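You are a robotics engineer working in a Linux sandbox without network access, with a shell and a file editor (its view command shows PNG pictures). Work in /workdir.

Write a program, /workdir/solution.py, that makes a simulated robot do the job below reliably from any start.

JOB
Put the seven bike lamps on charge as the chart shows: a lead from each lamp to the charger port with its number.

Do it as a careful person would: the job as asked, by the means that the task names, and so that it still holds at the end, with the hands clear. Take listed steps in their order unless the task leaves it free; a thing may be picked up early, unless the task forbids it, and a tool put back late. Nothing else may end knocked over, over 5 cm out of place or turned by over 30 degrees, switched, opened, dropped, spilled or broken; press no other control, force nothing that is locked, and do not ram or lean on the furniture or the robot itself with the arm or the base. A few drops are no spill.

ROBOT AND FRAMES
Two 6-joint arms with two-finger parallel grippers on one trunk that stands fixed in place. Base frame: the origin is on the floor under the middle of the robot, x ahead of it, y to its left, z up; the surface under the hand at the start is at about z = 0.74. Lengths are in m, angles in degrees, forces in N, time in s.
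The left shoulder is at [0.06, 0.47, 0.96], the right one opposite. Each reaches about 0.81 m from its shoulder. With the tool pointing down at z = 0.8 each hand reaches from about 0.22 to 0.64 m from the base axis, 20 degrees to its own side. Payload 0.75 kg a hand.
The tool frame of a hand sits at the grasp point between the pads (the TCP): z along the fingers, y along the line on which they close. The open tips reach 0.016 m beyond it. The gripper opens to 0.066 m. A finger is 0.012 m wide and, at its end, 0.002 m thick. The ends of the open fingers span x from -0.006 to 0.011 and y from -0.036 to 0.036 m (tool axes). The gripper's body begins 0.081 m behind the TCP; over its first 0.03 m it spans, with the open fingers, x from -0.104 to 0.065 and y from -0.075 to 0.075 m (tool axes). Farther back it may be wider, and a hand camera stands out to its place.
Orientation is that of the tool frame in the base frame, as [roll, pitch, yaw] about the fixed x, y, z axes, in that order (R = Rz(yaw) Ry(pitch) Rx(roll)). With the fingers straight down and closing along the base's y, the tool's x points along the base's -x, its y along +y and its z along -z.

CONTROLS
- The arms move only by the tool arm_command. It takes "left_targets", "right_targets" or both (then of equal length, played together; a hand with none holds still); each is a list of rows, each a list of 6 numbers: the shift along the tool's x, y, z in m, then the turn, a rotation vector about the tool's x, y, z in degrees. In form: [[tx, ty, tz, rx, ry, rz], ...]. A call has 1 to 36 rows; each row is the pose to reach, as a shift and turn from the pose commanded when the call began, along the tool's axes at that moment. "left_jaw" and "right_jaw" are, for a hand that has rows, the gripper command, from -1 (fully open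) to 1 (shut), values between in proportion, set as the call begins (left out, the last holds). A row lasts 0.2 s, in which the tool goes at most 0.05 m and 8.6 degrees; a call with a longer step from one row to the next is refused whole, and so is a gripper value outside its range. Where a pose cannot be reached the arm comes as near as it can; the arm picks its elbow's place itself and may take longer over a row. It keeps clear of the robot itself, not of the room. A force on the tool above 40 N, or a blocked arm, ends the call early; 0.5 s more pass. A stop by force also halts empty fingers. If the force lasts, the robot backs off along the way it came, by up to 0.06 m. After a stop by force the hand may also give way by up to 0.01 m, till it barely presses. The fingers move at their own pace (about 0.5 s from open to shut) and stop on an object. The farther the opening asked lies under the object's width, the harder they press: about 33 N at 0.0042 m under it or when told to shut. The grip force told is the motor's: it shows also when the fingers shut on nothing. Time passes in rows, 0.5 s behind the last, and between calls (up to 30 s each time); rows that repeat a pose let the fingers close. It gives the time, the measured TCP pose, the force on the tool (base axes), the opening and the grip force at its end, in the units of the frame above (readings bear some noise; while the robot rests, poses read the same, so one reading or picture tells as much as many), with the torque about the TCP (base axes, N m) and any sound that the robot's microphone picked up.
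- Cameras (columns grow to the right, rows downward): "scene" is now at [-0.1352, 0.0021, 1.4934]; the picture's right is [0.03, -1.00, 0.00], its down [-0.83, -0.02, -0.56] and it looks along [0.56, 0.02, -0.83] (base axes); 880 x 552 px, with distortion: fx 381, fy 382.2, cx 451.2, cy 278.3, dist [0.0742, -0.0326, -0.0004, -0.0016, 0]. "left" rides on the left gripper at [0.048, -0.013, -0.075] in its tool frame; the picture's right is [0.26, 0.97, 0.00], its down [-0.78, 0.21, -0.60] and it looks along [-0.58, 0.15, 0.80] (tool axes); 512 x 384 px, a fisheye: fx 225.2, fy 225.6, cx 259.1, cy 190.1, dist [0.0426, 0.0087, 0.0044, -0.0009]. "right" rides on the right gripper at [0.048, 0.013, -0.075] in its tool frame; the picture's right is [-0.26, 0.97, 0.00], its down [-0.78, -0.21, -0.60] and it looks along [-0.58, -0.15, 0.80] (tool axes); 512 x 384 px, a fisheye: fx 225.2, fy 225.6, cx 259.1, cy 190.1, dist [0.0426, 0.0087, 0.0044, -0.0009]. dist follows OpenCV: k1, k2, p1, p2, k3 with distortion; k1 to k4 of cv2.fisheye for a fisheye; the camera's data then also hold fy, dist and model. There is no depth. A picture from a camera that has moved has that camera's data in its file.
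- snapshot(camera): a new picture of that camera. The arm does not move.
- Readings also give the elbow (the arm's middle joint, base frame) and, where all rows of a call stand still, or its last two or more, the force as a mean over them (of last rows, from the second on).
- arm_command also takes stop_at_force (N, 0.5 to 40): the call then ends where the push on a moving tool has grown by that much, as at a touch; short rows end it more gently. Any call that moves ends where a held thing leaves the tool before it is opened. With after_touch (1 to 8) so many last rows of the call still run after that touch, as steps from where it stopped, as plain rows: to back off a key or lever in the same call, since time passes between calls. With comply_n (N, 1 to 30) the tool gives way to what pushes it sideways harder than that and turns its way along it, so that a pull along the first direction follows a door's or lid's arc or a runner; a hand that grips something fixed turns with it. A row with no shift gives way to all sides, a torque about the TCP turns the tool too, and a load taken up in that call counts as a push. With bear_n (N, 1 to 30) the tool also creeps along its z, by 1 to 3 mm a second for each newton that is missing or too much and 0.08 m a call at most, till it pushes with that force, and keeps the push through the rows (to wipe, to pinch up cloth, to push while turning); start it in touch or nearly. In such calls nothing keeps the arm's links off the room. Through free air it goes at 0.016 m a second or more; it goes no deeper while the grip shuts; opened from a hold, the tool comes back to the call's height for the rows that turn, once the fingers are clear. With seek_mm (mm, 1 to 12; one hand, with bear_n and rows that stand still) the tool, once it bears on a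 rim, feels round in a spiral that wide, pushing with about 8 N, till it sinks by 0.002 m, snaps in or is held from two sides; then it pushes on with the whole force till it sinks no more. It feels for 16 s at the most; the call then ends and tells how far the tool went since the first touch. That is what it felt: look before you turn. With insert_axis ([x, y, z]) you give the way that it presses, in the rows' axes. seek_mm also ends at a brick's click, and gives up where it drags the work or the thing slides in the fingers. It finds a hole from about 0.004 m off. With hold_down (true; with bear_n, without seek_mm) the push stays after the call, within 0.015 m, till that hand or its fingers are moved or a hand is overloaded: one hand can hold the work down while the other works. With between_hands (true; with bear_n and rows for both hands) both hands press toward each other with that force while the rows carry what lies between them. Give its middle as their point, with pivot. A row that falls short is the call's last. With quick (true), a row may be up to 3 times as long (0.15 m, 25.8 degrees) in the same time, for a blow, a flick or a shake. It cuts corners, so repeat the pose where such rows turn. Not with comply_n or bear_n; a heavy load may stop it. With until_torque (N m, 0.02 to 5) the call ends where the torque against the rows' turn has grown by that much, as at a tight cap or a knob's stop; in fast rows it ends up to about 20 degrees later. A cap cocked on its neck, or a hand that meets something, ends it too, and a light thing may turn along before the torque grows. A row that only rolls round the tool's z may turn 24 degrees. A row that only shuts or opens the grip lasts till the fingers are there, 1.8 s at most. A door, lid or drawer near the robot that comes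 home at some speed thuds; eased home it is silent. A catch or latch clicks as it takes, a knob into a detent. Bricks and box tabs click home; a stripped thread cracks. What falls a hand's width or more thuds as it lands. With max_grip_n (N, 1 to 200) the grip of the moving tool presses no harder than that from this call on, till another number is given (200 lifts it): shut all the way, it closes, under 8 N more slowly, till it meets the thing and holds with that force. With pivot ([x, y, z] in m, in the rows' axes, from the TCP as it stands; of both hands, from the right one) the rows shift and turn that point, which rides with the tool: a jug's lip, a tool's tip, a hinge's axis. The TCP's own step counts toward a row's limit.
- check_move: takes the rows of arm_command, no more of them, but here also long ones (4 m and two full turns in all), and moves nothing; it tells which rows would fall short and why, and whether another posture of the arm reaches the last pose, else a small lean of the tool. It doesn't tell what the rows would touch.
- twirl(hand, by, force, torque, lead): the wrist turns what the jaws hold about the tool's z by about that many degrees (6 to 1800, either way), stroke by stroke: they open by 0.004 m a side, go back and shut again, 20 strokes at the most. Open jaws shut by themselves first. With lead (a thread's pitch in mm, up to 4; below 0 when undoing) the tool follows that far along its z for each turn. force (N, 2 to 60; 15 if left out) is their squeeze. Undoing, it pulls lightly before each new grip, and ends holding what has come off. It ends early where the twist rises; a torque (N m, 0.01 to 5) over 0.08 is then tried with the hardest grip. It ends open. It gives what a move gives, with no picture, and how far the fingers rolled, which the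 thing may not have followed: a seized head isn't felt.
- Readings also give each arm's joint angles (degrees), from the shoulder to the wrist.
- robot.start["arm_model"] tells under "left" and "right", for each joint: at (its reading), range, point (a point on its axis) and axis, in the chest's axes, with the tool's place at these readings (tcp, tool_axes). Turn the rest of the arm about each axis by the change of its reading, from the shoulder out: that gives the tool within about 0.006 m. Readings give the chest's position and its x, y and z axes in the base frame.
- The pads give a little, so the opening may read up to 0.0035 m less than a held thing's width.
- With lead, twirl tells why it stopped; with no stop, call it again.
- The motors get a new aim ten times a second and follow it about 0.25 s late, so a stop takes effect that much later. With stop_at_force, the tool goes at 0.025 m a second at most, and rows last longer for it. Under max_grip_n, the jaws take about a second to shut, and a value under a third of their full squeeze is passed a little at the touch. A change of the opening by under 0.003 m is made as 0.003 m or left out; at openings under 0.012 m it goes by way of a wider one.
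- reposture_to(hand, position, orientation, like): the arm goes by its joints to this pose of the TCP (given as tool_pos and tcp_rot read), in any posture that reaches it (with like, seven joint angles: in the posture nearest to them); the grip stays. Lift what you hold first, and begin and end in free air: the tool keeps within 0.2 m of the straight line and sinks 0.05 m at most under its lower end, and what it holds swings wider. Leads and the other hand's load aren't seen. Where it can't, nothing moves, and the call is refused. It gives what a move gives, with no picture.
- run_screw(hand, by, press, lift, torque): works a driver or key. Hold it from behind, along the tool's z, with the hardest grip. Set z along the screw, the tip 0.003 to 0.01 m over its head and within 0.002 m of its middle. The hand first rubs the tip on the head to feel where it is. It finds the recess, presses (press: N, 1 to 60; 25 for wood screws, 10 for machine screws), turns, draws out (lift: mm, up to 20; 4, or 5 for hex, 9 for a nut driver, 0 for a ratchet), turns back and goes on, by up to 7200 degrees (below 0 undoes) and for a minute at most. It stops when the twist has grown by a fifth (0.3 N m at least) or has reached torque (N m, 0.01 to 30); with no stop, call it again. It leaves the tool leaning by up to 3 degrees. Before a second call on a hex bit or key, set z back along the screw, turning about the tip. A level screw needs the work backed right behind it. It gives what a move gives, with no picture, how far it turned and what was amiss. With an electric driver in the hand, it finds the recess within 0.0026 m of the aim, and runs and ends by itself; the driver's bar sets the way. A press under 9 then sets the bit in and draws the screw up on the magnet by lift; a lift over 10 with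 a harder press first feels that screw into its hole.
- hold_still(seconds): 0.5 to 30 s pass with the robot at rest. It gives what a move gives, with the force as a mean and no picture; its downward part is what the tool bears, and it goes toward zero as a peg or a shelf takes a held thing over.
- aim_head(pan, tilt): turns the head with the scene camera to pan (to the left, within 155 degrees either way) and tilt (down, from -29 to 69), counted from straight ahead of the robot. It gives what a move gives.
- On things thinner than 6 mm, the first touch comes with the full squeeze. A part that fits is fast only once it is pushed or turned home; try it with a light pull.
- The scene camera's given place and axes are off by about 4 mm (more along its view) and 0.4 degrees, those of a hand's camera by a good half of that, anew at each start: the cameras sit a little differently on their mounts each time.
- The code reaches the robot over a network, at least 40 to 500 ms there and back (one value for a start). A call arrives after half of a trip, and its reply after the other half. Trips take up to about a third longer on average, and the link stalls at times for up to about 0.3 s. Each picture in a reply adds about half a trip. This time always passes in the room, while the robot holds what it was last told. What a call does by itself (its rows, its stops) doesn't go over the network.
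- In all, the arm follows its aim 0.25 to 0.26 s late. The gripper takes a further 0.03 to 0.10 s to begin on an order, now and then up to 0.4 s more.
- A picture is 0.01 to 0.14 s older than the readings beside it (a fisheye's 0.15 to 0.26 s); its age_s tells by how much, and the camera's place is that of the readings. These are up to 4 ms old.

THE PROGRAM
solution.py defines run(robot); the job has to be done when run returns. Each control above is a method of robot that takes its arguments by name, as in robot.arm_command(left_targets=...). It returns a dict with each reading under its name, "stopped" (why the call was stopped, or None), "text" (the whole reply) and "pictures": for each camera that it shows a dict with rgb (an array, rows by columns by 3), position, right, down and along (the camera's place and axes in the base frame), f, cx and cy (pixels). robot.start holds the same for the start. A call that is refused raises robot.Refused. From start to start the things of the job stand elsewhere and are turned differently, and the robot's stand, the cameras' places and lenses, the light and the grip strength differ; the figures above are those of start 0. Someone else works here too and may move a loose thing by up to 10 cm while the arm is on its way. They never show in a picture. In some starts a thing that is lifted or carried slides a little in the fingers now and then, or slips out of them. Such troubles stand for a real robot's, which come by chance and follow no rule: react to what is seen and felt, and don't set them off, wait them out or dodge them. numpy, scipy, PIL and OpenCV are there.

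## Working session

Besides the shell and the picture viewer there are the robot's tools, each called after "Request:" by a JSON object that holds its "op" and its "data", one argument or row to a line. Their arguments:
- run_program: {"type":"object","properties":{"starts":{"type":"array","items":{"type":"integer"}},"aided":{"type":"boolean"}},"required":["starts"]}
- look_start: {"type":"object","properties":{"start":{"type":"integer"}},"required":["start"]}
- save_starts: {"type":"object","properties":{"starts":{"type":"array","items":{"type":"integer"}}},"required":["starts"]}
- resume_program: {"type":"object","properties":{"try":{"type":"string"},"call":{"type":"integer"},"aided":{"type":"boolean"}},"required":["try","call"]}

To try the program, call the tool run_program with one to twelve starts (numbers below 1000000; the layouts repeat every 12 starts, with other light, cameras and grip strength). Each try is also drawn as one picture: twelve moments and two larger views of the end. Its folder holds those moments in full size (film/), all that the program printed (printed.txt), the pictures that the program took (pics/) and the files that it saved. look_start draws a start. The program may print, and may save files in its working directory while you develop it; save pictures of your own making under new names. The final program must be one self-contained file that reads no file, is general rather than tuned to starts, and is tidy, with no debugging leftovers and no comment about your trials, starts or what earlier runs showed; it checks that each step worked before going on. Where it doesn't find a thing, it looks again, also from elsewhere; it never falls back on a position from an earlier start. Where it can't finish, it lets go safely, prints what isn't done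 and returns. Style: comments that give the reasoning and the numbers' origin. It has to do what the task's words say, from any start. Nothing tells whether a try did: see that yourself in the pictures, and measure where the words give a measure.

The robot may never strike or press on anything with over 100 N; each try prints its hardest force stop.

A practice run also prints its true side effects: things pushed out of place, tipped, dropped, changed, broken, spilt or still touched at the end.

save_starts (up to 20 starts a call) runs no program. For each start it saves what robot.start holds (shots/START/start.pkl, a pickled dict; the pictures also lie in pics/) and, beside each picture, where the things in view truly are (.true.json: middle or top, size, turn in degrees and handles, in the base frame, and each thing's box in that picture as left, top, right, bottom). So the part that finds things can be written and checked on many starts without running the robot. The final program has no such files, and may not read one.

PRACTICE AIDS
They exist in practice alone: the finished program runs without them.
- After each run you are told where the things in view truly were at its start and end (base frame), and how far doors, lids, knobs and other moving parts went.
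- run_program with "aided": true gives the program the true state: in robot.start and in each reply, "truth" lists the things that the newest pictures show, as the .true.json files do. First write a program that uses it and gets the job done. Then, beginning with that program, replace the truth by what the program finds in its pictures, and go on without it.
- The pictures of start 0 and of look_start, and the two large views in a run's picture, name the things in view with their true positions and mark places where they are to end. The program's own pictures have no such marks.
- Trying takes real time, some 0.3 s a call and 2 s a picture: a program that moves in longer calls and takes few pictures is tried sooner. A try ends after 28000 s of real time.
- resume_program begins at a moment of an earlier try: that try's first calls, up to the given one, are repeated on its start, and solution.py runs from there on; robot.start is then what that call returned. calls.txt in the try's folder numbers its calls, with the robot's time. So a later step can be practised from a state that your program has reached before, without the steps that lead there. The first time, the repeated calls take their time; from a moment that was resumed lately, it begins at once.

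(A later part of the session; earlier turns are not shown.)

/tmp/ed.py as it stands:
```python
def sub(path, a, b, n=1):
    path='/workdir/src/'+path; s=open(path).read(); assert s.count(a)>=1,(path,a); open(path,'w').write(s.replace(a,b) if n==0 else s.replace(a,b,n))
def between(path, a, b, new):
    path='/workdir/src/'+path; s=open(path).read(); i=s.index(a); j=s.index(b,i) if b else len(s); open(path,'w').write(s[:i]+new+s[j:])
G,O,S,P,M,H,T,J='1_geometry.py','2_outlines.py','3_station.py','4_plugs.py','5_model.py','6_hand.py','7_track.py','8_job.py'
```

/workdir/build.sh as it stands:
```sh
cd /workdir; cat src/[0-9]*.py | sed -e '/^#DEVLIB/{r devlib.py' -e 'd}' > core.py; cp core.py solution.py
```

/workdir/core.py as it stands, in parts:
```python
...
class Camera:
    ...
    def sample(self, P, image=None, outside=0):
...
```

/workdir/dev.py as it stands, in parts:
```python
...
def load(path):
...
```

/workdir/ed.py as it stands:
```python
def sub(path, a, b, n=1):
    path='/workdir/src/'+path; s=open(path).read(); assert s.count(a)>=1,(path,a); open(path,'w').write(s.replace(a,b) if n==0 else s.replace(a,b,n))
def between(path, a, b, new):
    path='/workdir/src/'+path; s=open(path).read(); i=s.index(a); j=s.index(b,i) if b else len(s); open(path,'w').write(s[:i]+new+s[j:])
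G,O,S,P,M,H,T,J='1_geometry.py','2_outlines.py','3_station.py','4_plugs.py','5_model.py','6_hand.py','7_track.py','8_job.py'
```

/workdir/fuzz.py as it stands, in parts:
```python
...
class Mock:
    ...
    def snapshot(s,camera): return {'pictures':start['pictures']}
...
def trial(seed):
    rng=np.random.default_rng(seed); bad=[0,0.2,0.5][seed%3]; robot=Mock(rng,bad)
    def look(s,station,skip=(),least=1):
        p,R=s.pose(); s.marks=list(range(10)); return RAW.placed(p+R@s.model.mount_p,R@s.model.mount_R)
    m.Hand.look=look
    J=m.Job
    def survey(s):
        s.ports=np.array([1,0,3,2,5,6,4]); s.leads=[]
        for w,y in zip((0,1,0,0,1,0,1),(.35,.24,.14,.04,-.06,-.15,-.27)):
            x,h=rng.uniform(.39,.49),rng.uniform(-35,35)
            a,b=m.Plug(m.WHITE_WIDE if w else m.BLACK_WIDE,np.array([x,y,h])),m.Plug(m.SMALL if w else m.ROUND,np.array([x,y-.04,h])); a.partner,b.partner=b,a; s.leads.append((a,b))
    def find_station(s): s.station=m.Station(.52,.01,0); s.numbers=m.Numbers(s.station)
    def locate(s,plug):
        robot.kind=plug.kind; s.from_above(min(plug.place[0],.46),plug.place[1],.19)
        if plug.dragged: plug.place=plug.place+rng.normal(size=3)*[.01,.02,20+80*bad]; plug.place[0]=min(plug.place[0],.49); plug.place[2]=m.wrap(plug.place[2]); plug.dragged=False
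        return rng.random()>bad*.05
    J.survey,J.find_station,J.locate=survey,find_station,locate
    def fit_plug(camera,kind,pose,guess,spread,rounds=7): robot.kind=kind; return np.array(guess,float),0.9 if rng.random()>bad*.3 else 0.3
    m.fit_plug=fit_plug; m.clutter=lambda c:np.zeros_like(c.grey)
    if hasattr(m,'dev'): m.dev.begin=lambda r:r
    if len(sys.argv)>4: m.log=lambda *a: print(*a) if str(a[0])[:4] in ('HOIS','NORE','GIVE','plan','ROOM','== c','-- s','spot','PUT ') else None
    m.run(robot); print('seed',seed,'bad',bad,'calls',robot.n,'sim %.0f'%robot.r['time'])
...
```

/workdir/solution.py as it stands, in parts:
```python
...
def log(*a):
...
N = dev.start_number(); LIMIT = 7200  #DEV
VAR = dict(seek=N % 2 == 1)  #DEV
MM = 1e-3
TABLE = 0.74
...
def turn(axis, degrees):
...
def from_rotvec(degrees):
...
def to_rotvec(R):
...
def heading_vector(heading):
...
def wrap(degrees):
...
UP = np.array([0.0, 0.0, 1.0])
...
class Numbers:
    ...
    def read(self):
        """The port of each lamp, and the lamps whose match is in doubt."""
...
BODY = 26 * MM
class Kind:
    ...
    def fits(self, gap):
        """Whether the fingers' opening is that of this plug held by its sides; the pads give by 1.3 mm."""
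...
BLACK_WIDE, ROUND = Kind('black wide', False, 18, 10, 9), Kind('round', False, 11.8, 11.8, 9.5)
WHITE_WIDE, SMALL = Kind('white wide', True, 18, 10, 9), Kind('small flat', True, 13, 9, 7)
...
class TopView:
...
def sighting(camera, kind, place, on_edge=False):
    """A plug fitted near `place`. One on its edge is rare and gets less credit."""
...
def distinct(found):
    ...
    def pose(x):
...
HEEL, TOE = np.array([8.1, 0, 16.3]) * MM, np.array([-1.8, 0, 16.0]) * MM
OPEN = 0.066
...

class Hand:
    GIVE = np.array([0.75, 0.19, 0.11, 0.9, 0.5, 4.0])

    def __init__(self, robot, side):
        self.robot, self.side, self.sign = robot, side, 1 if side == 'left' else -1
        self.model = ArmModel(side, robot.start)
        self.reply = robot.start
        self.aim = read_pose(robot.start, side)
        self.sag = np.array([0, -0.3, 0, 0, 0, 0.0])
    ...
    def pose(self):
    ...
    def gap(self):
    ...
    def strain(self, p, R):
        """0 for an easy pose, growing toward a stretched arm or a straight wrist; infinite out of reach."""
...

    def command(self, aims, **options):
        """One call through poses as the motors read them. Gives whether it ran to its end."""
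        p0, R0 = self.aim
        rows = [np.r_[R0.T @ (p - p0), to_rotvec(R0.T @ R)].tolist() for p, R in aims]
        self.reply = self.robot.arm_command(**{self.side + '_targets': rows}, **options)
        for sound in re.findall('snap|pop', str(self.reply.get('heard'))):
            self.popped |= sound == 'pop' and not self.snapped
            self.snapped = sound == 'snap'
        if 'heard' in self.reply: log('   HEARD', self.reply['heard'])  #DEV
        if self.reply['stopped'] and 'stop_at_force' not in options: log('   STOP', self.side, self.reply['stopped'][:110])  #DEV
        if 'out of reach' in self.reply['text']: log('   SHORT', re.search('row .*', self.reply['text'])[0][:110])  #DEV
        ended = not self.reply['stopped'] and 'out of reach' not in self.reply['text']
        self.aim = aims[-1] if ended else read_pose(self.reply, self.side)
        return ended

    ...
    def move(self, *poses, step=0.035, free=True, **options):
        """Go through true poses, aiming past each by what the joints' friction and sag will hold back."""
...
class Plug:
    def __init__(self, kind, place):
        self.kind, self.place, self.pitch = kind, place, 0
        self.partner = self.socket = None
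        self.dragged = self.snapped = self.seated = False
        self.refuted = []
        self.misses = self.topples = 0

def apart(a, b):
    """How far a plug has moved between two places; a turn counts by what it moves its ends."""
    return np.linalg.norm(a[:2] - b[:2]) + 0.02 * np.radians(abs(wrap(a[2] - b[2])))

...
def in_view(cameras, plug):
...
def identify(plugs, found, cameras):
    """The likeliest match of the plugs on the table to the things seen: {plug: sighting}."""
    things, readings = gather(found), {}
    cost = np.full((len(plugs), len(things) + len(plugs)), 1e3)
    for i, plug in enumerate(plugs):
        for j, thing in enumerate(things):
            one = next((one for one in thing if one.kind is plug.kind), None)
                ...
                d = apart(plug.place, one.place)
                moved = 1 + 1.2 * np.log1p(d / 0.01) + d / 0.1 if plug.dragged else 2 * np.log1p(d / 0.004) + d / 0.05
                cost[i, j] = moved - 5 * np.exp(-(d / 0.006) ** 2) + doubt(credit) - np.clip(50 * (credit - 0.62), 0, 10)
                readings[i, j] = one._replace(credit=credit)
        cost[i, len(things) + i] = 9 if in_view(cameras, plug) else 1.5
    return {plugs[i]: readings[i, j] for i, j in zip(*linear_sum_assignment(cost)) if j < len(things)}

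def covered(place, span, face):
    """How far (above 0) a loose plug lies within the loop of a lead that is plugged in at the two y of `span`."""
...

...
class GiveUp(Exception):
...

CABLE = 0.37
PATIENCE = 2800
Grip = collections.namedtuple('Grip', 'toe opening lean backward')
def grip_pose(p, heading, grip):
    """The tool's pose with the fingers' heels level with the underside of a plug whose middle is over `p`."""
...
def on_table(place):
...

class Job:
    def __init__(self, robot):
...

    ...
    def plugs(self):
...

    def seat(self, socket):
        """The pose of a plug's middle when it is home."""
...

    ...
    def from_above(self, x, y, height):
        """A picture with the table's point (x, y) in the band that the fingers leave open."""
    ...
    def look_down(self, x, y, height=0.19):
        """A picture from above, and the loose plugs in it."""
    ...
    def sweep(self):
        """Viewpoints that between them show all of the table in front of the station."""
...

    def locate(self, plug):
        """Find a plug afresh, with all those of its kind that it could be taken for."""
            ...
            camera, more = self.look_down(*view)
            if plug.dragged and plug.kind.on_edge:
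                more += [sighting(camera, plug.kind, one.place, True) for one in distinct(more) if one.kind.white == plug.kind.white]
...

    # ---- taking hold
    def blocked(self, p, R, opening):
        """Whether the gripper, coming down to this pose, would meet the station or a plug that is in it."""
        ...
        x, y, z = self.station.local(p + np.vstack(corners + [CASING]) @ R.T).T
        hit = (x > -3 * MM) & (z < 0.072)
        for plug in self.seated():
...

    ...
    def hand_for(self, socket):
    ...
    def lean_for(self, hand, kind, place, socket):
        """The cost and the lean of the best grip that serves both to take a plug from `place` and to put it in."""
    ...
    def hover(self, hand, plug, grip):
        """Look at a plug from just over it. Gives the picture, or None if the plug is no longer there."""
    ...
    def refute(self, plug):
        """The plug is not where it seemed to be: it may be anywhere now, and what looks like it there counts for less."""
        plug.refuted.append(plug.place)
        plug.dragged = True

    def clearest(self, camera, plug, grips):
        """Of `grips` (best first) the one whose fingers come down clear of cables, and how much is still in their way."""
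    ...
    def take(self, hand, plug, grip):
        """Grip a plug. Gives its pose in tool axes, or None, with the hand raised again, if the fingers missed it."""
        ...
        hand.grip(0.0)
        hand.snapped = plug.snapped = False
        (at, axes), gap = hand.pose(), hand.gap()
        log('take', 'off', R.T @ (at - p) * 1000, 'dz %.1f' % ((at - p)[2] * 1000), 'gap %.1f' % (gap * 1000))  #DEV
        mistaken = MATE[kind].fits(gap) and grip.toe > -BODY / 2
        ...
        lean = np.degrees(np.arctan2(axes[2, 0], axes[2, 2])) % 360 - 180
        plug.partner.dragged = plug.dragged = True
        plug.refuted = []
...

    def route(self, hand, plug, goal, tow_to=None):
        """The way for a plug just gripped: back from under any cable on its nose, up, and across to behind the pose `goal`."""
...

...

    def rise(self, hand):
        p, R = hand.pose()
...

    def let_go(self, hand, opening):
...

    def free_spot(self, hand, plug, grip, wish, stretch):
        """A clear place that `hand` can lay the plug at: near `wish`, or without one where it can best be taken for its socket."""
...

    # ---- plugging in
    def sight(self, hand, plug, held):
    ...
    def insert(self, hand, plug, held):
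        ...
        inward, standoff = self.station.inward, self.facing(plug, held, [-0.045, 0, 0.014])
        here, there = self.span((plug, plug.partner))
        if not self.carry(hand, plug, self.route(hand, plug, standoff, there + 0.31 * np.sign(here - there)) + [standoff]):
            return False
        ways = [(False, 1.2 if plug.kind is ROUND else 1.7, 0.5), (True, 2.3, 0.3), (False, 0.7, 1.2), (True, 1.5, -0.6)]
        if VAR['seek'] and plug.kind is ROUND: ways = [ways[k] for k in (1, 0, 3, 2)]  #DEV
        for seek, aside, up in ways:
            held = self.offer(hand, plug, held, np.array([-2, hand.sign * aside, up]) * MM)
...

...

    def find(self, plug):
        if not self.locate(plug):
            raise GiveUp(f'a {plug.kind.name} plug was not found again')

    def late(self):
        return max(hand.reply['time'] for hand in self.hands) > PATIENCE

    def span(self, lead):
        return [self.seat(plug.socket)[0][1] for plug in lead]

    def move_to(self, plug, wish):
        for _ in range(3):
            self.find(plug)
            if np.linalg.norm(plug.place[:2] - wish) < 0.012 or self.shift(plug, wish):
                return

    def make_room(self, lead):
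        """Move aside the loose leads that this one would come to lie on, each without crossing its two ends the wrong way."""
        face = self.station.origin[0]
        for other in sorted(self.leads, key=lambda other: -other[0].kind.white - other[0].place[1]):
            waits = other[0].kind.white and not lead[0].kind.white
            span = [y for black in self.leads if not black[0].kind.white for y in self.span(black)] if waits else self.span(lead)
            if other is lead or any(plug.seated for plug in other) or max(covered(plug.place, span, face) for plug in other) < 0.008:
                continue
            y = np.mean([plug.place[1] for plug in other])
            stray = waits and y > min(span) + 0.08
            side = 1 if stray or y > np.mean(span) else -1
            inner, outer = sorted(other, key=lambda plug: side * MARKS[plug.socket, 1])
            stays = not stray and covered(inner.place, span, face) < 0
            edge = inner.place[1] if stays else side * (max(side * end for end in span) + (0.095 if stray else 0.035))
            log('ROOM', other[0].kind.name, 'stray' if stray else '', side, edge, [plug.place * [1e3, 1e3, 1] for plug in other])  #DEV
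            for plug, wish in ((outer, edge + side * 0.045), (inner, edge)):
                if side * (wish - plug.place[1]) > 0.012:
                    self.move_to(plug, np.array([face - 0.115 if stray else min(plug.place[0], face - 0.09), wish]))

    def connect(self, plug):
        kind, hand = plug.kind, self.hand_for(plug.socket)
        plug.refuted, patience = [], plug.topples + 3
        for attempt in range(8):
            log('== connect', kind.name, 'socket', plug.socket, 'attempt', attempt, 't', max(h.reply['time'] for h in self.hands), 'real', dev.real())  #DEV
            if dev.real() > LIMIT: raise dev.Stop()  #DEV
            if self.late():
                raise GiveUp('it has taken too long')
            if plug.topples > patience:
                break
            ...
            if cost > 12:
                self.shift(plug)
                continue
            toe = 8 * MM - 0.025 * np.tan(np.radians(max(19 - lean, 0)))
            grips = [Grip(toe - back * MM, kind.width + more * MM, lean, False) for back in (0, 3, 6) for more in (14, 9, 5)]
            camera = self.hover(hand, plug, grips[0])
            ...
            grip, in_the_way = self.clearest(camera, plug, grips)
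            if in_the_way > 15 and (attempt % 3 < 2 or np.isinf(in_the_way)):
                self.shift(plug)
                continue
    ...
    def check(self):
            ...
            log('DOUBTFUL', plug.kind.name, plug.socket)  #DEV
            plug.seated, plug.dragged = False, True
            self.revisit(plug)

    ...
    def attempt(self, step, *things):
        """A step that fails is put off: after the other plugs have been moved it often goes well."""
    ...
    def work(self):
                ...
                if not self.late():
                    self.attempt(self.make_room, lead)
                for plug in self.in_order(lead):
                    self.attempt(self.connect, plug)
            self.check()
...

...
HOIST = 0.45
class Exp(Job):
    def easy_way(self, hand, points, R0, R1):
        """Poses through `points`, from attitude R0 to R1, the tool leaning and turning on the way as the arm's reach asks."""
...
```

```bash
cd /workdir; cat > /tmp/e.py <<'EOF'
from ed import *
# ---- identity
sub(T, "        self.dragged = self.snapped = self.seated = False\n", "        self.snapped = self.seated = False\n        self.adrift = 0\n")
sub(T, "self.misses = self.topples = 0", "self.misses = self.topples = self.layer = 0")
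sub(T, "1 + 1.2 * np.log1p(d / 0.01) + d / 0.1 if plug.dragged else", "1 + 1.2 * np.log1p(d / 0.01) + d / plug.adrift if plug.adrift else")
sub(T, "9 if in_view(cameras, plug) else 1.5", "9 if in_view(cameras, plug) else 5")
sub(T, "def covered(place, span, face):", '''def strands(places, length=0.21):
    """Points along the cable of a loose lead, which runs about straight back from both plugs to its bend."""
    return np.array([place[:2] - back * heading_vector(place[2])[:2] for place in places for back in np.arange(0, length + 0.01, 0.015)])

def overlap(places, lead):
    """Whether a lead with its plugs at `places` would lie across this loose one."""
    return np.linalg.norm(strands(places)[:, None] - strands([plug.place for plug in lead]), axis=-1).min() < 0.02

def covered(place, span, face):''')
sub(J, "if plug.dragged and plug.kind.on_edge:", "if plug.adrift and plug.kind.on_edge:")
between(J, "    def locate(self, plug):", "    # ---- taking hold", '''    def locate(self, plug, everywhere=False):
        """Find a plug afresh, with all those of its kind that it could be taken for. Gives whether it was found."""
        loose = [other for other in self.plugs() if not other.seated]
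        x, y = min(plug.place[0], self.station.origin[0] - 0.06), plug.place[1]
        views = [(x, y, 0.19), (x - 0.07, y, 0.19), (x, y + 0.09, 0.14), (x, y - 0.09, 0.14)]
        if everywhere:
            views += sorted(self.sweep(), key=lambda view: np.hypot(view[0] - x, view[1] - y))
        found, cameras = [], []
        for number, view in enumerate(views):
            camera, more = self.look_down(*view)
            if plug.adrift and plug.kind.on_edge:
                more += [sighting(camera, plug.kind, one.place, True) for one in distinct(more) if one.kind.white == plug.kind.white]
            found, cameras = found + more, cameras + [camera]
            matched = identify(loose, found, cameras)
            now = matched[plug].place if plug in matched else plug.place
            wanted = [other for other in loose if other.kind is plug.kind and min(distance(other.place, now), distance(other.place, plug.place)) < 0.17]
            if distance(now, plug.place) > 0.12 and not all(other in matched for other in wanted):
                del matched[plug]
            credits = {other: matched[other].credit if other in matched else 0 for other in wanted}
            if min(credits.values()) > (0.68 if number < 1 else 0.6) or (number >= 3 and credits[plug] > 0.55):
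                break
        for other, (_, place, credit) in matched.items():
            if other is plug or (credit > (0.55 if other in wanted else 0.68) and (in_view(cameras, other) or apart(place, other.place) < 0.12)):
                if apart(place, other.place) > 0.006: log('   moved', other.kind.name, other.place * [1e3, 1e3, 1], place * [1e3, 1e3, 1], '%.2f' % credit)  #DEV
                other.place, other.adrift = place, 0.04 if other.adrift and credit < 0.68 else 0
        if plug not in matched: log('   NOT FOUND', plug.kind.name, plug.place * [1e3, 1e3, 1])  #DEV
        return plug in matched

''')
sub(T, "def apart(a, b):", "def distance(a, b):\n    return np.hypot(a[0] - b[0], a[1] - b[1])\n\ndef apart(a, b):")
sub(T, "return np.linalg.norm(a[:2] - b[:2]) + 0.02", "return distance(a, b) + 0.02")
sub(J, "hit = (x > -3 * MM) & (z < 0.072)", "hit = (x > -3 * MM) & (z < 0.085)")
sub(J, "        plug.refuted.append(plug.place)\n        plug.dragged = True", "        plug.refuted.append(plug.place)\n        plug.adrift = 0.1")
sub(J, "plug.partner.dragged = plug.dragged = True", "plug.partner.adrift = plug.adrift = 0.1")
sub(J, "plug.seated, plug.dragged = False, True", "plug.seated, plug.adrift = False, 0.1")
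# ---- carrying
between(J, "    def route(self", "    def rise(self", '''    def route(self, hand, plug, goal):
        """The way for a plug just gripped: back from under any cable on its nose, up, and across to behind the pose `goal`."""
        (p, R), (to, R_to) = hand.pose(), goal
        back, high = -heading_vector(plug.place[2]), TABLE + np.clip(0.06 + 0.4 * distance(to, p), 0.09, 0.15)
        return [(p + 0.012 * UP + 0.02 * back, R), (np.r_[(p + 0.025 * back)[:2], high], R), (np.array([to[0] - 0.025, to[1], high]), R_to)]

    def hoist(self, hand, plug, place, goal):
        """The way for a plug whose lead is loose: up till all of it hangs free, across, and down so that the bend falls backward."""
        (p, R), (to, R_to) = hand.pose(), goal
        clear, over = p + 0.012 * UP - 0.02 * heading_vector(plug.place[2]), landing(plug, place)[1]
        top = np.array([np.clip(p[0] - 0.02, 0.33, self.station.origin[0] - 0.09), hand.sign * max(hand.sign * p[1], -0.02), over[2]])
        halfway = np.array([over[0] - 0.12, (over[1] + to[1]) / 2, TABLE + 0.2])
        for less in (0, 0.06, 0.12, 0.2):
            way = hand.easy_way([clear, top - less * UP, over - less * UP, over - (less + 0.07) * UP, halfway, to + [-0.03, 0, 0.07]], R, R_to)
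            log('HOIST', plug.kind.name, less, bool(way))  #DEV
            if way:
                return [(clear, R)] + way
        return self.route(hand, plug, goal)

    def carry(self, hand, plug, poses):
        """Gives whether the plug came along all the way."""
        arrived = hand.move(*poses, step=0.03)
        plug.place = np.r_[hand.pose()[0][:2], plug.place[2]]
        return arrived and hand.gap() > 1.5 * MM

''')
sub(H, "    def command(self, aims", '''    def easy_way(self, points, R_from, R_to):
        """Poses through `points`, the tool leaning and turning on the way as the arm's reach asks; None if there are none."""
        points = [p for p, _ in between([(p, R_from) for p in points], 0.06, 360)]
        swing = to_rotvec(R_from.T @ R_to)
        jumps = 0.3 * (((SLANTS[:, None] - SLANTS[None]) / [15, 12]) ** 2).sum(2)
        plain = np.abs(SLANTS).sum(1).argmin()
        cost, ways = np.where(np.arange(len(SLANTS)) == plain, 0, np.inf), [[] for _ in SLANTS]
        for k, p in enumerate(points):
            poses = slanted(p, R_from @ from_rotvec(swing * (k + 1) / len(points)))
            before = (cost + jumps).argmin(1)
            cost = (cost + jumps).min(1) + [self.strain(*pose) for pose in poses] + np.abs(SLANTS).sum(1) / 200
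            ways = [ways[i] + [pose] for i, pose in zip(before, poses)]
        return ways[plain] if np.isfinite(cost[plain]) else None

    def command(self, aims''')
sub(H, "class Hand:", '''SLANTS = np.array(list(itertools.product(range(-45, 46, 15), range(0, 61, 12))))

def slanted(p, R):
    return [(p, turn('z', yaw) @ R @ turn('y', -lean)) for yaw, lean in SLANTS]

class Hand:''')
sub(J, "class Job:", '''def landing(plug, place):
    """For a hoisted lead laid down with this plug at `place`: where its other plug comes to lie, and the tool's place as that touches down."""
    aside = -1 if plug.kind in (BLACK_WIDE, WHITE_WIDE) else 1
    return place * [1, 1, 0] + [-0.035, 0.06 * aside, 0], np.array([place[0] + 0.035, place[1] + 0.085 * aside, TABLE + HOIST])

class Job:''')
sub(J, "CABLE = 0.37\n", "HOIST = 0.46\n")
between(J, "    def free_spot(self", "    # ---- plugging in", '''    def crowding(self, moving):
        """Gives the cost of a place for one of the `moving` plugs: for what lies in the fingers' way there, and for its twins near by."""
        busy, others = self.busy.copy(), [plug for plug in self.plugs() if not plug.seated and plug not in moving]
        for plug in moving + others:
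            near = np.linalg.norm(self.floor[..., :2] - plug.place[:2], axis=-1) < 0.022
            busy[near] = 0.4 * busy[near] if plug in moving else 1
        crowd = cv2.blur(busy, (17, 23)) + cv2.blur(busy, (31, 41))
        def cost(plug, place):
            i, j = np.round((place[:2] - self.floor[0, 0, :2]) / (2 * MM)).astype(int)
            return 25 * crowd[i, j] + sum(60 * max(0.07 - distance(place, other.place), 0) for other in others if other.kind is plug.kind)
        return cost

    def awkwardness(self, plug, place):
        """How hard it would be to take a plug for its socket from `place`, where it may well settle a little turned."""
        taker = self.hand_for(plug.socket)
        return sum(0.9 * min(self.lean_for(taker, plug.kind, place + [0.01, 0, swing], plug.socket)[0], 25) for swing in (25, -25))

    def spot_for_plug(self, hand, plug, grip, stretch):
        """A clear place for a plug whose other end is plugged in; `stretch` asks for a far one, which draws a twist out of the cable."""
        crowding, anchor, spots = self.crowding([plug]), plug.partner.place, []
        for x, y in itertools.product(self.station.origin[0] - np.arange(0.08, 0.23, 0.012), np.arange(-0.40, 0.545, 0.012)):
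            step, length = distance((x, y), plug.place), distance((x, y), anchor)
            cost = crowding(plug, np.array([x, y])) + 8 * step + 100 * max(0.03 - step, 0) + 60 * max(length - 0.28, 0) + 40 * stretch * max(0.26 - length, 0)
            taut, away = np.clip((length - 0.24) / 0.1, 0, 1), np.degrees(np.arctan2(y - anchor[1], x - anchor[0]))
            spots += [(cost + abs(swing) / 12 + taut * max(abs(wrap(away - swing)) - 55, 0) / 7, np.array([x, y, swing])) for swing in SWINGS]
        return cheapest(spots, plug.place, lambda place: 0.5 * hand.strain(*grip_pose(on_table(place), place[2], grip)), lambda place: self.awkwardness(plug, place))

    def spot_for_lead(self, hand, plug, grip, wish):
        """A clear place for the held plug of a loose lead: its middle at the y `wish`, or without one where it can best be plugged in from."""
        partner = plug.partner
        crowding, spots = self.crowding([plug, partner]), []
        others = [lead for lead in self.loose_leads() if plug not in lead]
        for x, y in itertools.product(self.station.origin[0] - np.array([0.08, 0.10, 0.12]), np.arange(-0.36, 0.53, 0.012)):
            place = np.array([x, y, 0])
            other = landing(plug, place)[0]
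            cost = crowding(plug, place) + crowding(partner, other) + 2 * sum(overlap([place, other], lead) for lead in others)
            if wish is None:
                cost += 4 * distance(place, plug.place) + 30 * sum(max(abs(seat - there) - 0.3, 0) for seat, there in zip(self.span((plug, partner)), (other[1], y)))
            else:
                beyond = ((y + other[1]) / 2 - wish) * np.sign(wish - (plug.place[1] + partner.place[1]) / 2)
                cost += max(30 * beyond, -150 * beyond)
            spots += [(cost + abs(swing) / 8, place + [0, 0, swing]) for swing in SWINGS]
        def laying(place):
            return 0.5 * hand.strain(*grip_pose(on_table(place), place[2], grip))
        def reaching(place):
            return min(10, *(0.5 * hand.strain(*pose) for pose in slanted(landing(plug, place)[1], grip_pose(place, place[2], grip)[1])))
        def taking(place):
            return 0 if wish is not None else self.awkwardness(plug, place) + self.awkwardness(partner, landing(plug, place)[0])
        return cheapest(spots, plug.place, laying, reaching, taking)

    def topple(self, hand, plug):
        """Tip over a flat plug that stands on its edge between the fingers. The finger rises as it pushes, as the plug's side has to."""
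        kind, (p, R) = plug.kind, hand.pose()
        plug.topples += 1
        aside, start = R[:, 1] * (-1) ** plug.topples, np.r_[p[:2], TABLE - (R @ HEEL)[2] + kind.width / 2]
        hand.grip(kind.height + 10 * MM)
        hand.move((start, R), step=0.004)
        hand.move(*((start + (across * aside + up * UP) * MM, R) for across, up in ((4, 0), (11, 5.5), (25, 5.5))), step=0.003, free=False)
        log('   tip', plug.topples, (hand.pose()[0] - start) * 1000)  #DEV
        self.rise(hand)

    def lay_down(self, hand, plug, grip, wish=None):
        """Set the held plug down at a free spot, or, if it snags on the way there, under the hand."""
        kind, partner = plug.kind, plug.partner
        on_edge = kind.on_edge and grip.toe > -BODY / 2 and kind.on_edge.fits(hand.gap())
        if hand.gap() > 1.5 * MM:
            place = self.spot_for_plug(hand, plug, grip, bool(on_edge)) if partner.seated else self.spot_for_lead(hand, plug, grip, wish)
            p, R = grip_pose(on_table(place), place[2], grip)
            way = self.route(hand, plug, (p, R)) if partner.seated else self.hoist(hand, plug, place, (p, R))
            plug.layer = partner.layer = 1 + max(other.layer for other in self.plugs())
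            if self.carry(hand, plug, way + [(p + 0.02 * UP, R)]):
                plug.place, plug.adrift = place, 0.04
                if not partner.seated:
                    partner.place, partner.adrift = landing(plug, place)[0], 0.05
            else:
                at, R = hand.pose()
                p = np.array([min(at[0], self.station.origin[0] - 0.07), at[1], p[2]])
                if not partner.seated and at[2] > TABLE + HOIST - 0.1:
                    partner.place = plug.place
            if hand.gap() > 1.5 * MM:
                hand.move((p + MM * UP, R), step=0.006, free=False)
        if on_edge and hand.gap() > 1.5 * MM:
            self.topple(hand, plug)
        else:
            self.let_go(hand, min(max(hand.gap(), kind.height) + 8 * MM, OPEN))
        self.robot.snapshot(camera='scene')  #DEV

    def shift(self, ends, wish=None):
        """Move a plug that is out of its hand's reach, hemmed in or under a cable, by whichever of `ends` is the easier to take.
        Gives whether it was gripped."""
        log('-- shift', [plug.kind.name for plug in ends], wish, 't', max(h.reply['time'] for h in self.hands))  #DEV
        options = []
        for plug, hand, lean, backward in itertools.product(ends, self.hands, (10, 18, 26, 34), (False, True)):
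            for toe in (5 * MM, -14 * MM, -35 * MM):
                grip = Grip(toe - 10 * MM * backward, plug.kind.width + 9 * MM, lean, backward)
                p, R = grip_pose(on_table(plug.place), plug.place[2], grip)
                if not self.blocked(p, R, grip.opening):
                    there = 0 if wish is None else min(hand.strain(*grip_pose(on_table((p[0], wish)), self.station.heading, grip)), 10)
                    unsure = 2 * plug.misses + 100 * plug.adrift
                    options.append((hand.strain(p, R) + there + ((lean - 22) / 12) ** 2 + 6 * backward + (5 * MM - toe) / (8 * MM) + unsure, plug, hand, grip))
        cost, plug, hand, grip = min(options, key=lambda option: option[0], default=(np.inf, ends[0], None, None))
        if np.isinf(cost):
            raise GiveUp(f'a {plug.kind.name} plug lies out of reach')
        crossed = [] if plug.partner.seated else [other for lead in self.crossing((plug, plug.partner)) for other in lead]
        goal = np.clip(self.station.origin[1], *sorted(self.span((plug, plug.partner)))) if wish is None else wish
        if not plug.partner.seated and abs(goal - plug.place[1]) > 0.15:
            self.look_down(self.station.origin[0] - 0.13, goal)
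        camera = self.hover(hand, plug, grip)
        if camera is None:
            return False
        toes = [5, 11, -1, 16, -14, -24, -35]
        toes = toes[plug.misses % 7:] + toes[:plug.misses % 7]
        grips = [grip._replace(toe=(toe - 10 * grip.backward) * MM, opening=plug.kind.width + more * MM) for toe in toes for more in (14, 9, 5)]
        grip = self.clearest(camera, plug, grips)[0]
        if self.take(hand, plug, grip) is None:
            plug.misses += 1
            return False
        self.lay_down(hand, plug, grip, wish)
        for other in crossed:
            other.adrift = 0.08
        for other in crossed:
            if other.adrift > 0.04:
                self.locate(other)
        return True

''')
sub(J, "def landing(plug", '''def cheapest(spots, otherwise, *further):
    """The best of (cost, place) `spots` when the `further` costs of a place are added, which are slow to reckon."""
    best = np.inf, otherwise
    for cost, place in sorted(spots, key=lambda spot: spot[0]):
        for more in further:
            cost += more(place) if cost < best[0] else 0
        if cost < best[0]:
            best = cost, place
    log('spot', '%.1f' % best[0], best[1] * [1e3, 1e3, 1])  #DEV
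    return best[1]

def landing(plug''')
sub(J, "HOIST = 0.46\n", "HOIST = 0.46\nSWINGS = (0, 35, -35, 70, -70)\n")
sub(J, "    def seat(self, socket):", '''    def loose_leads(self):
        return [lead for lead in self.leads if not any(plug.seated for plug in lead)]

    def crossing(self, lead):
        """The other loose leads that lie across this one, over it or under it."""
        return [other for other in self.loose_leads() if lead[0] not in other and overlap([plug.place for plug in lead], other)]

    def seat(self, socket):''')
sub(J, '''        here, there = self.span((plug, plug.partner))
        if not self.carry(hand, plug, self.route(hand, plug, standoff, there + 0.31 * np.sign(here - there)) + [standoff]):''', '''        if not self.carry(hand, plug, self.route(hand, plug, standoff) + [standoff]):''')
sub(J, '''        if VAR['seek'] and plug.kind is ROUND: ways = [ways[k] for k in (1, 0, 3, 2)]  #DEV
        for seek, aside, up in ways:''', '''        for seek, aside, up in [ways[k] for k in (1, 0, 3, 2)] if plug.kind is ROUND else ways:''')
sub(G, "VAR = dict(seek=N % 2 == 1)  #DEV", "VAR = {}  #DEV")
between(J, "    def find(self, plug):", "    def late(self)", '''    def find(self, plug):
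        """Gives the plug if it is found, else its loose other end, by which it can be drawn out from where it hides."""
        if self.locate(plug, everywhere=plug.partner.seated):
            return plug
        plug.adrift = 0.2
        if not plug.partner.seated and self.locate(plug.partner, everywhere=True):
            return plug.partner
        raise GiveUp(f'a {plug.kind.name} plug was not found again')

''')
between(J, "    def move_to(self", "    def connect(self", '''    def make_room(self, lead):
        """Move aside the loose leads that this one would come to lie on."""
        face = self.station.origin[0]
        for other in sorted(self.loose_leads(), key=lambda other: -other[0].kind.white - other[0].place[1]):
            waits = other[0].kind.white and not lead[0].kind.white
            span = [y for black in self.leads if not black[0].kind.white for y in self.span(black)] if waits else self.span(lead)
            if other is lead or max(covered(point, span, face) for point in strands([plug.place for plug in other], 0.08)) < 0.008:
                continue
            y = np.mean([plug.place[1] for plug in other])
            stray = waits and y > min(span) + 0.08
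            wish = max(span) + 0.125 if stray else max(span) + 0.06 if y > np.mean(span) else min(span) - 0.06
            log('ROOM', other[0].kind.name, 'stray' if stray else '', wish, [plug.place * [1e3, 1e3, 1] for plug in other])  #DEV
            for _ in range(3):
                self.find(other[0])
                if self.shift(other, wish):
                    break

    def lay_ready(self, lead):
        """Lay a loose lead out afresh if it may lie under another, or where its plugs cannot be taken for their sockets."""
        for _ in range(3 if lead in self.loose_leads() else 0):
            hidden = self.find(lead[0]) is not lead[0]
            beneath = any(other[0].layer >= lead[0].layer for other in self.crossing(lead))
            awkward = max(self.lean_for(self.hand_for(plug.socket), plug.kind, plug.place, plug.socket)[0] for plug in lead) > 12
            log('ready?', lead[0].kind.name, [plug.place * [1e3, 1e3, 1] for plug in lead], hidden, beneath, awkward)  #DEV
            if not (hidden or beneath or awkward) or (hidden or beneath or awkward) and self.shift(lead) and False:
                return

''')
sub(J, '''            if not (hidden or beneath or awkward) or (hidden or beneath or awkward) and self.shift(lead) and False:
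                return
''', '''            if not (hidden or beneath or awkward):
                return
            self.shift(lead)
''')
sub(J, '''            self.find(plug)
            cost, lean = self.lean_for(hand, kind, plug.place, plug.socket)
            log('lean', cost, lean)  #DEV
            if cost > 12:
                self.shift(plug)
                continue
''', '''            ends = [plug] if plug.partner.seated else [plug, plug.partner]
            found = self.find(plug)
            cost, lean = self.lean_for(hand, kind, plug.place, plug.socket)
            log('lean', cost, lean)  #DEV
            if cost > 12 or found is not plug:
                self.shift(ends)
                continue
''')
sub(J, '''np.isinf(in_the_way)):
                self.shift(plug)''', '''np.isinf(in_the_way)):
                self.shift(ends)''')
sub(J, '''                    self.shift(plug)
            elif not kind.fits(hand.gap()):
                self.lay_down(hand, plug, grip)
''', '''                    self.shift(ends)
            elif not kind.fits(hand.gap()):
                if plug.partner.seated or attempt % 2:
                    self.lay_down(hand, plug, grip)
                else:
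                    self.let_go(hand, grip.opening)
                    self.shift([plug.partner])
''')
sub(J, '''                    self.attempt(self.make_room, lead)
''', '''                    self.attempt(self.make_room, lead)
                    self.attempt(self.lay_ready, lead)
''')
sub(J, "        plug.snapped = False\n        plug.place = np.r_[hand.pose()[0][:2], self.station.heading]\n", "        plug.snapped, plug.adrift = False, 0.1\n        plug.place = np.r_[hand.pose()[0][:2], self.station.heading]\n")
EOF
PYTHONPATH=/workdir python /tmp/e.py; grep -n "dragged\|CABLE" src/*.py; sh build.sh
python - <<'EOF'
s=open('/workdir/fuzz.py').read()
s=s.replace("def locate(s,plug):","def locate(s,plug,everywhere=False):").replace("if plug.dragged: plug.place=","for plug in [q for q in (plug,plug.partner) if q.adrift and not q.seated]: plug.place=").replace("plug.dragged=False","plug.adrift=0").replace("'HOIS',","'HOIS','read',")
s=s.replace("    J.survey,J.find","    J.look_down=lambda s,x,y,h=.19: s.from_above(x,y,h)\n    J.survey,J.find")
open('/workdir/fuzz.py','w').write(s)
EOF
timeout 500 python fuzz.py 0 1 solution.py v 2>&1 | cut -c1-170 | tail -70
```

```text
plan [('b', 0.14, 1), ('b', 0.35, 2), ('b', 0.04, 3), ('b', -0.15, 4), ('w', -0.06, 6), ('w', -0.27, 7), ('w', 0.24, 5)]
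ROOM white wide stray 0.495 [array([394.1, 240. , -33.8]), array([394.1, 200. , -33.8])]
-- shift ['white wide', 'small flat'] 0.495 t 4.0
spot 8.5 [440. 468.   0.]
HOIST small flat 0 True
ROOM black wide  0.37 [array([453.7, 350. , -16.1]), array([453.7, 310. , -16.1])]
-- shift ['black wide', 'round'] 0.37 t 32.1
spot 7.1 [440. 348.   0.]
HOIST round 0 True
ready? black wide [array([471.3, 140. ,  28.9]), array([471.3, 100. ,  28.9])] False True False
-- shift ['black wide', 'round'] None t 55.29999999999999
spot 7.7 [440. 156.   0.]
HOIST black wide 0 True
ready? black wide [array([458.2, 129.6, -13.2]), array([414.4,  97. ,  40. ])] False False False
== connect round socket 8 attempt 0 t 81.0 real 2
== connect black wide socket 0 attempt 0 t 105.99999999999999 real 2
plan [('b', -0.0, 3), ('b', 0.41, 2), ('b', -0.15, 4), ('w', -0.06, 6), ('w', -0.27, 7), ('w', 0.53, 5)]
ready? black wide [array([457. ,  -4.1,  17.1]), array([457.5,  20.1,   3.7])] False True False
-- shift ['black wide', 'round'] None t 137.09999999999997
spot 11.5 [400.  60.   0.]
HOIST black wide 0 True
ready? black wide [array([380.7,  55.2,  -4.1]), array([354.6,  12.3,  -4. ])] False False False
== connect round socket 10 attempt 0 t 166.5 real 2
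== connect black wide socket 2 attempt 0 t 194.4 real 2
plan [('b', 0.41, 2), ('b', -0.15, 4), ('w', -0.06, 6), ('w', -0.27, 7), ('w', 0.53, 5)]
ready? black wide [array([398.3, 411.3, -16.6]), array([463.5, 333.9,  -9.1])] False False False
== connect black wide socket 1 attempt 0 t 229.1 real 2
== connect round socket 7 attempt 0 t 259.1 real 3
plan [('b', -0.15, 4), ('w', -0.06, 6), ('w', -0.27, 7), ('w', 0.53, 5)]
ready? black wide [array([ 482.3, -149. ,  -16.5]), array([ 475.3, -177.7,  -37.9])] False True True
-- shift ['black wide', 'round'] None t 287.30000000000007
spot 15.4 [400.  36.   0.]
HOIST black wide 0 True
ready? black wide [array([409.9,   8.5,  40. ]), array([374.5, -31.6, -16.4])] False False False
== connect round socket 9 attempt 0 t 314.1000000000001 real 3
== connect black wide socket 3 attempt 0 t 343.00000000000006 real 3
plan [('w', -0.07, 6), ('w', -0.27, 7), ('w', 0.53, 5)]
ready? white wide [array([464.6, -67.9,  12.9]), array([ 459.1, -101. ,   23.1])] False True False
-- shift ['white wide', 'small flat'] None t 378.20000000000005
spot 7.8 [440. -72.   0.]
HOIST white wide 0 True
ready? white wide [array([451.5, -50.6,   6.6]), array([ 397. , -134.6,   -6. ])] False False False
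== connect small flat socket 11 attempt 0 t 403.1 real 4
== connect white wide socket 5 attempt 0 t 430.90000000000003 real 4
plan [('w', -0.29, 7), ('w', 0.53, 5)]
ready? white wide [array([ 467.5, -287.8,   -9.2]), array([ 474.9, -294.3,  -58.6])] False False False
== connect white wide socket 6 attempt 0 t 461.8 real 4
== connect small flat socket 12 attempt 0 t 491.00000000000006 real 4
plan [('w', 0.53, 5)]
ready? white wide [array([380.8, 504.1,   9.5]), array([455.6, 504.3,   1.9])] False False True
-- shift ['white wide', 'small flat'] None t 525.2
spot 17.2 [400. -36.   0.]
HOIST small flat 0 True
ready? white wide [array([359.5,  30.3, -12.1]), array([394.3, -48.2, -45.9])] False False False
== connect small flat socket 13 attempt 0 t 556.6999999999999 real 5
== connect white wide socket 4 attempt 0 t 590.8 real 5
plan []
All seven lamps are on charge.
sim 638 {} real 5
seed 0 bad 0 calls 317 sim 639
  cpu 6
```

```bash
cd /workdir; python - <<'EOF'
import pickle,cv2,numpy as np
from core import Camera,TABLE
S=pickle.load(open('data/scenes.pkl','rb'))
rows=[]
for k,p in S.items():
    if '018' not in k: continue
    cam=Camera(p); Y,X=np.meshgrid(np.arange(0.80,0.2,-0.0016),np.arange(0.68,0.17,-0.0016))
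    im=np.ascontiguousarray(cam.sample(np.stack([X,Y,np.full_like(X,TABLE+0.003)],-1),cam.rgb))
    for y in (.4,.5,.6): cv2.line(im,(int((.8-y)/.0016),0),(int((.8-y)/.0016),400),(255,0,0),1)
    cv2.line(im,(0,int((.68-.44)/.0016)),(400,int((.68-.44)/.0016)),(0,0,255),1)
    rows.append(im)
cv2.imwrite('/tmp/a.png',np.vstack([np.hstack(rows[k:k+4]) for k in range(0,12,4)])[...,::-1])
EOF
timeout 550 python fuzz.py 1 9 2>&1 | cut -c1-170 | tail -50
```

```text
All seven lamps are on charge.
sim 727 {} real 6
seed 1 bad 0.2 calls 364 sim 728
  cpu 6
Put off: a small flat plug was not found again
All seven lamps are on charge.
sim 1826 {} real 21
seed 2 bad 0.5 calls 897 sim 1827
  cpu 16
All seven lamps are on charge.
sim 553 {} real 26
seed 3 bad 0 calls 282 sim 554
  cpu 5
All seven lamps are on charge.
sim 718 {} real 33
seed 4 bad 0.2 calls 369 sim 718
  cpu 7
All seven lamps are on charge.
sim 1802 {} real 57
seed 5 bad 0.5 calls 855 sim 1803
  cpu 24
All seven lamps are on charge.
sim 606 {} real 63
seed 6 bad 0 calls 306 sim 606
  cpu 6
All seven lamps are on charge.
sim 651 {} real 68
seed 7 bad 0.2 calls 320 sim 651
  cpu 4
All seven lamps are on charge.
sim 1431 {} real 79
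seed 8 bad 0.5 calls 681 sim 1432
  cpu 11
```

View /tmp/a.png

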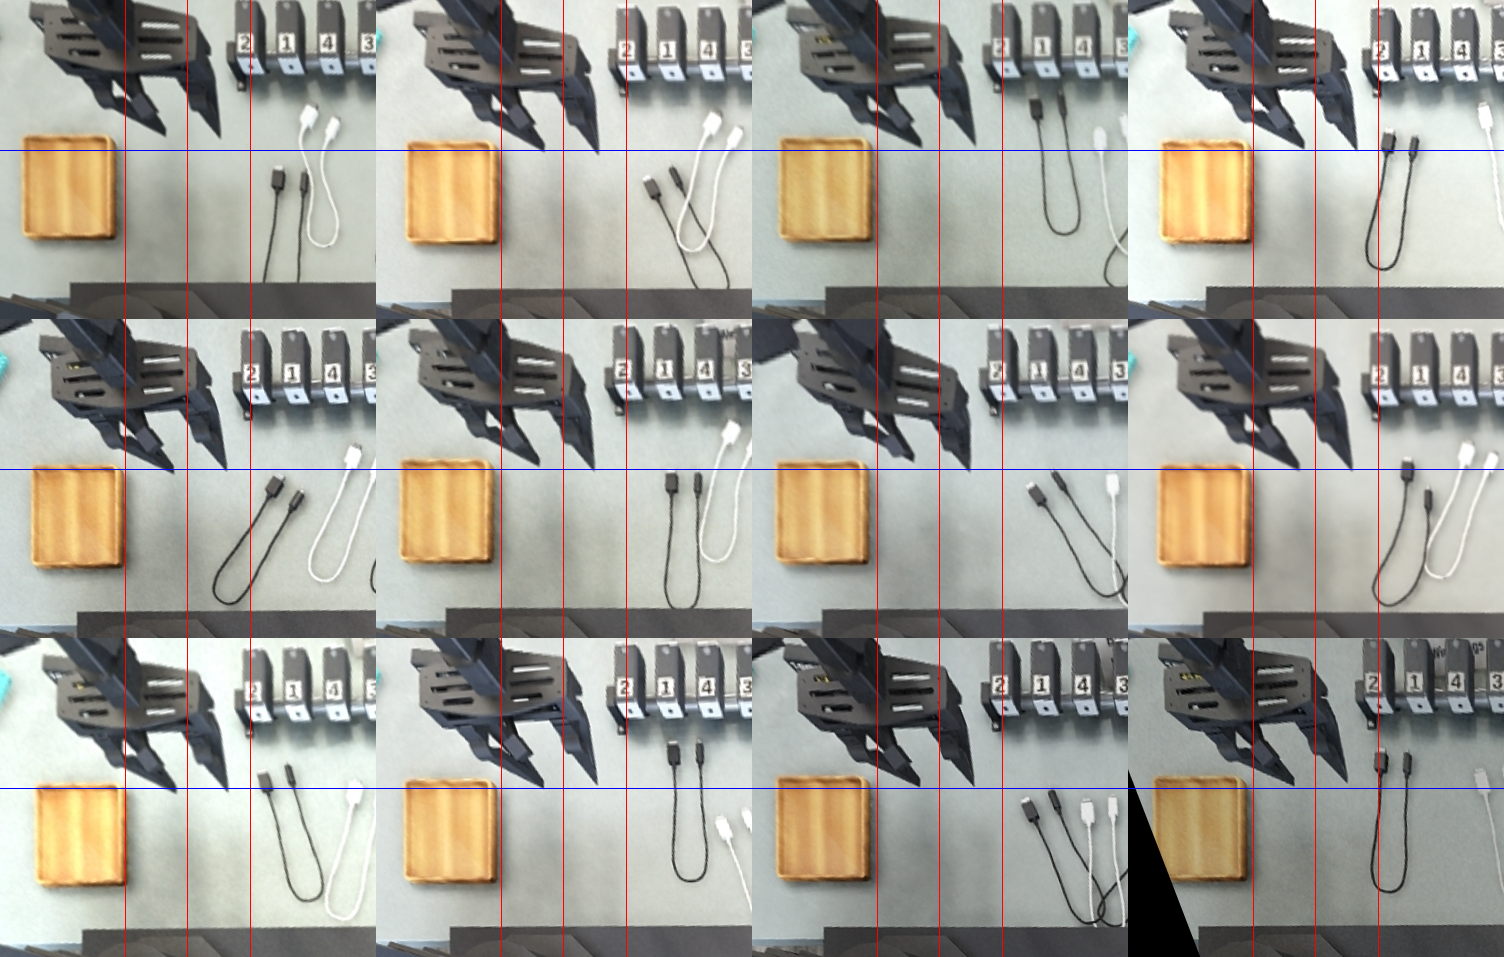

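```bash
cd /workdir; sh build.sh; rm -rf src_022; cp -r src src_022; cp core.py core022.py; df -h /workdir | tail -1
```

```text
/dev/vda        252G   13G   69G  16% /
```

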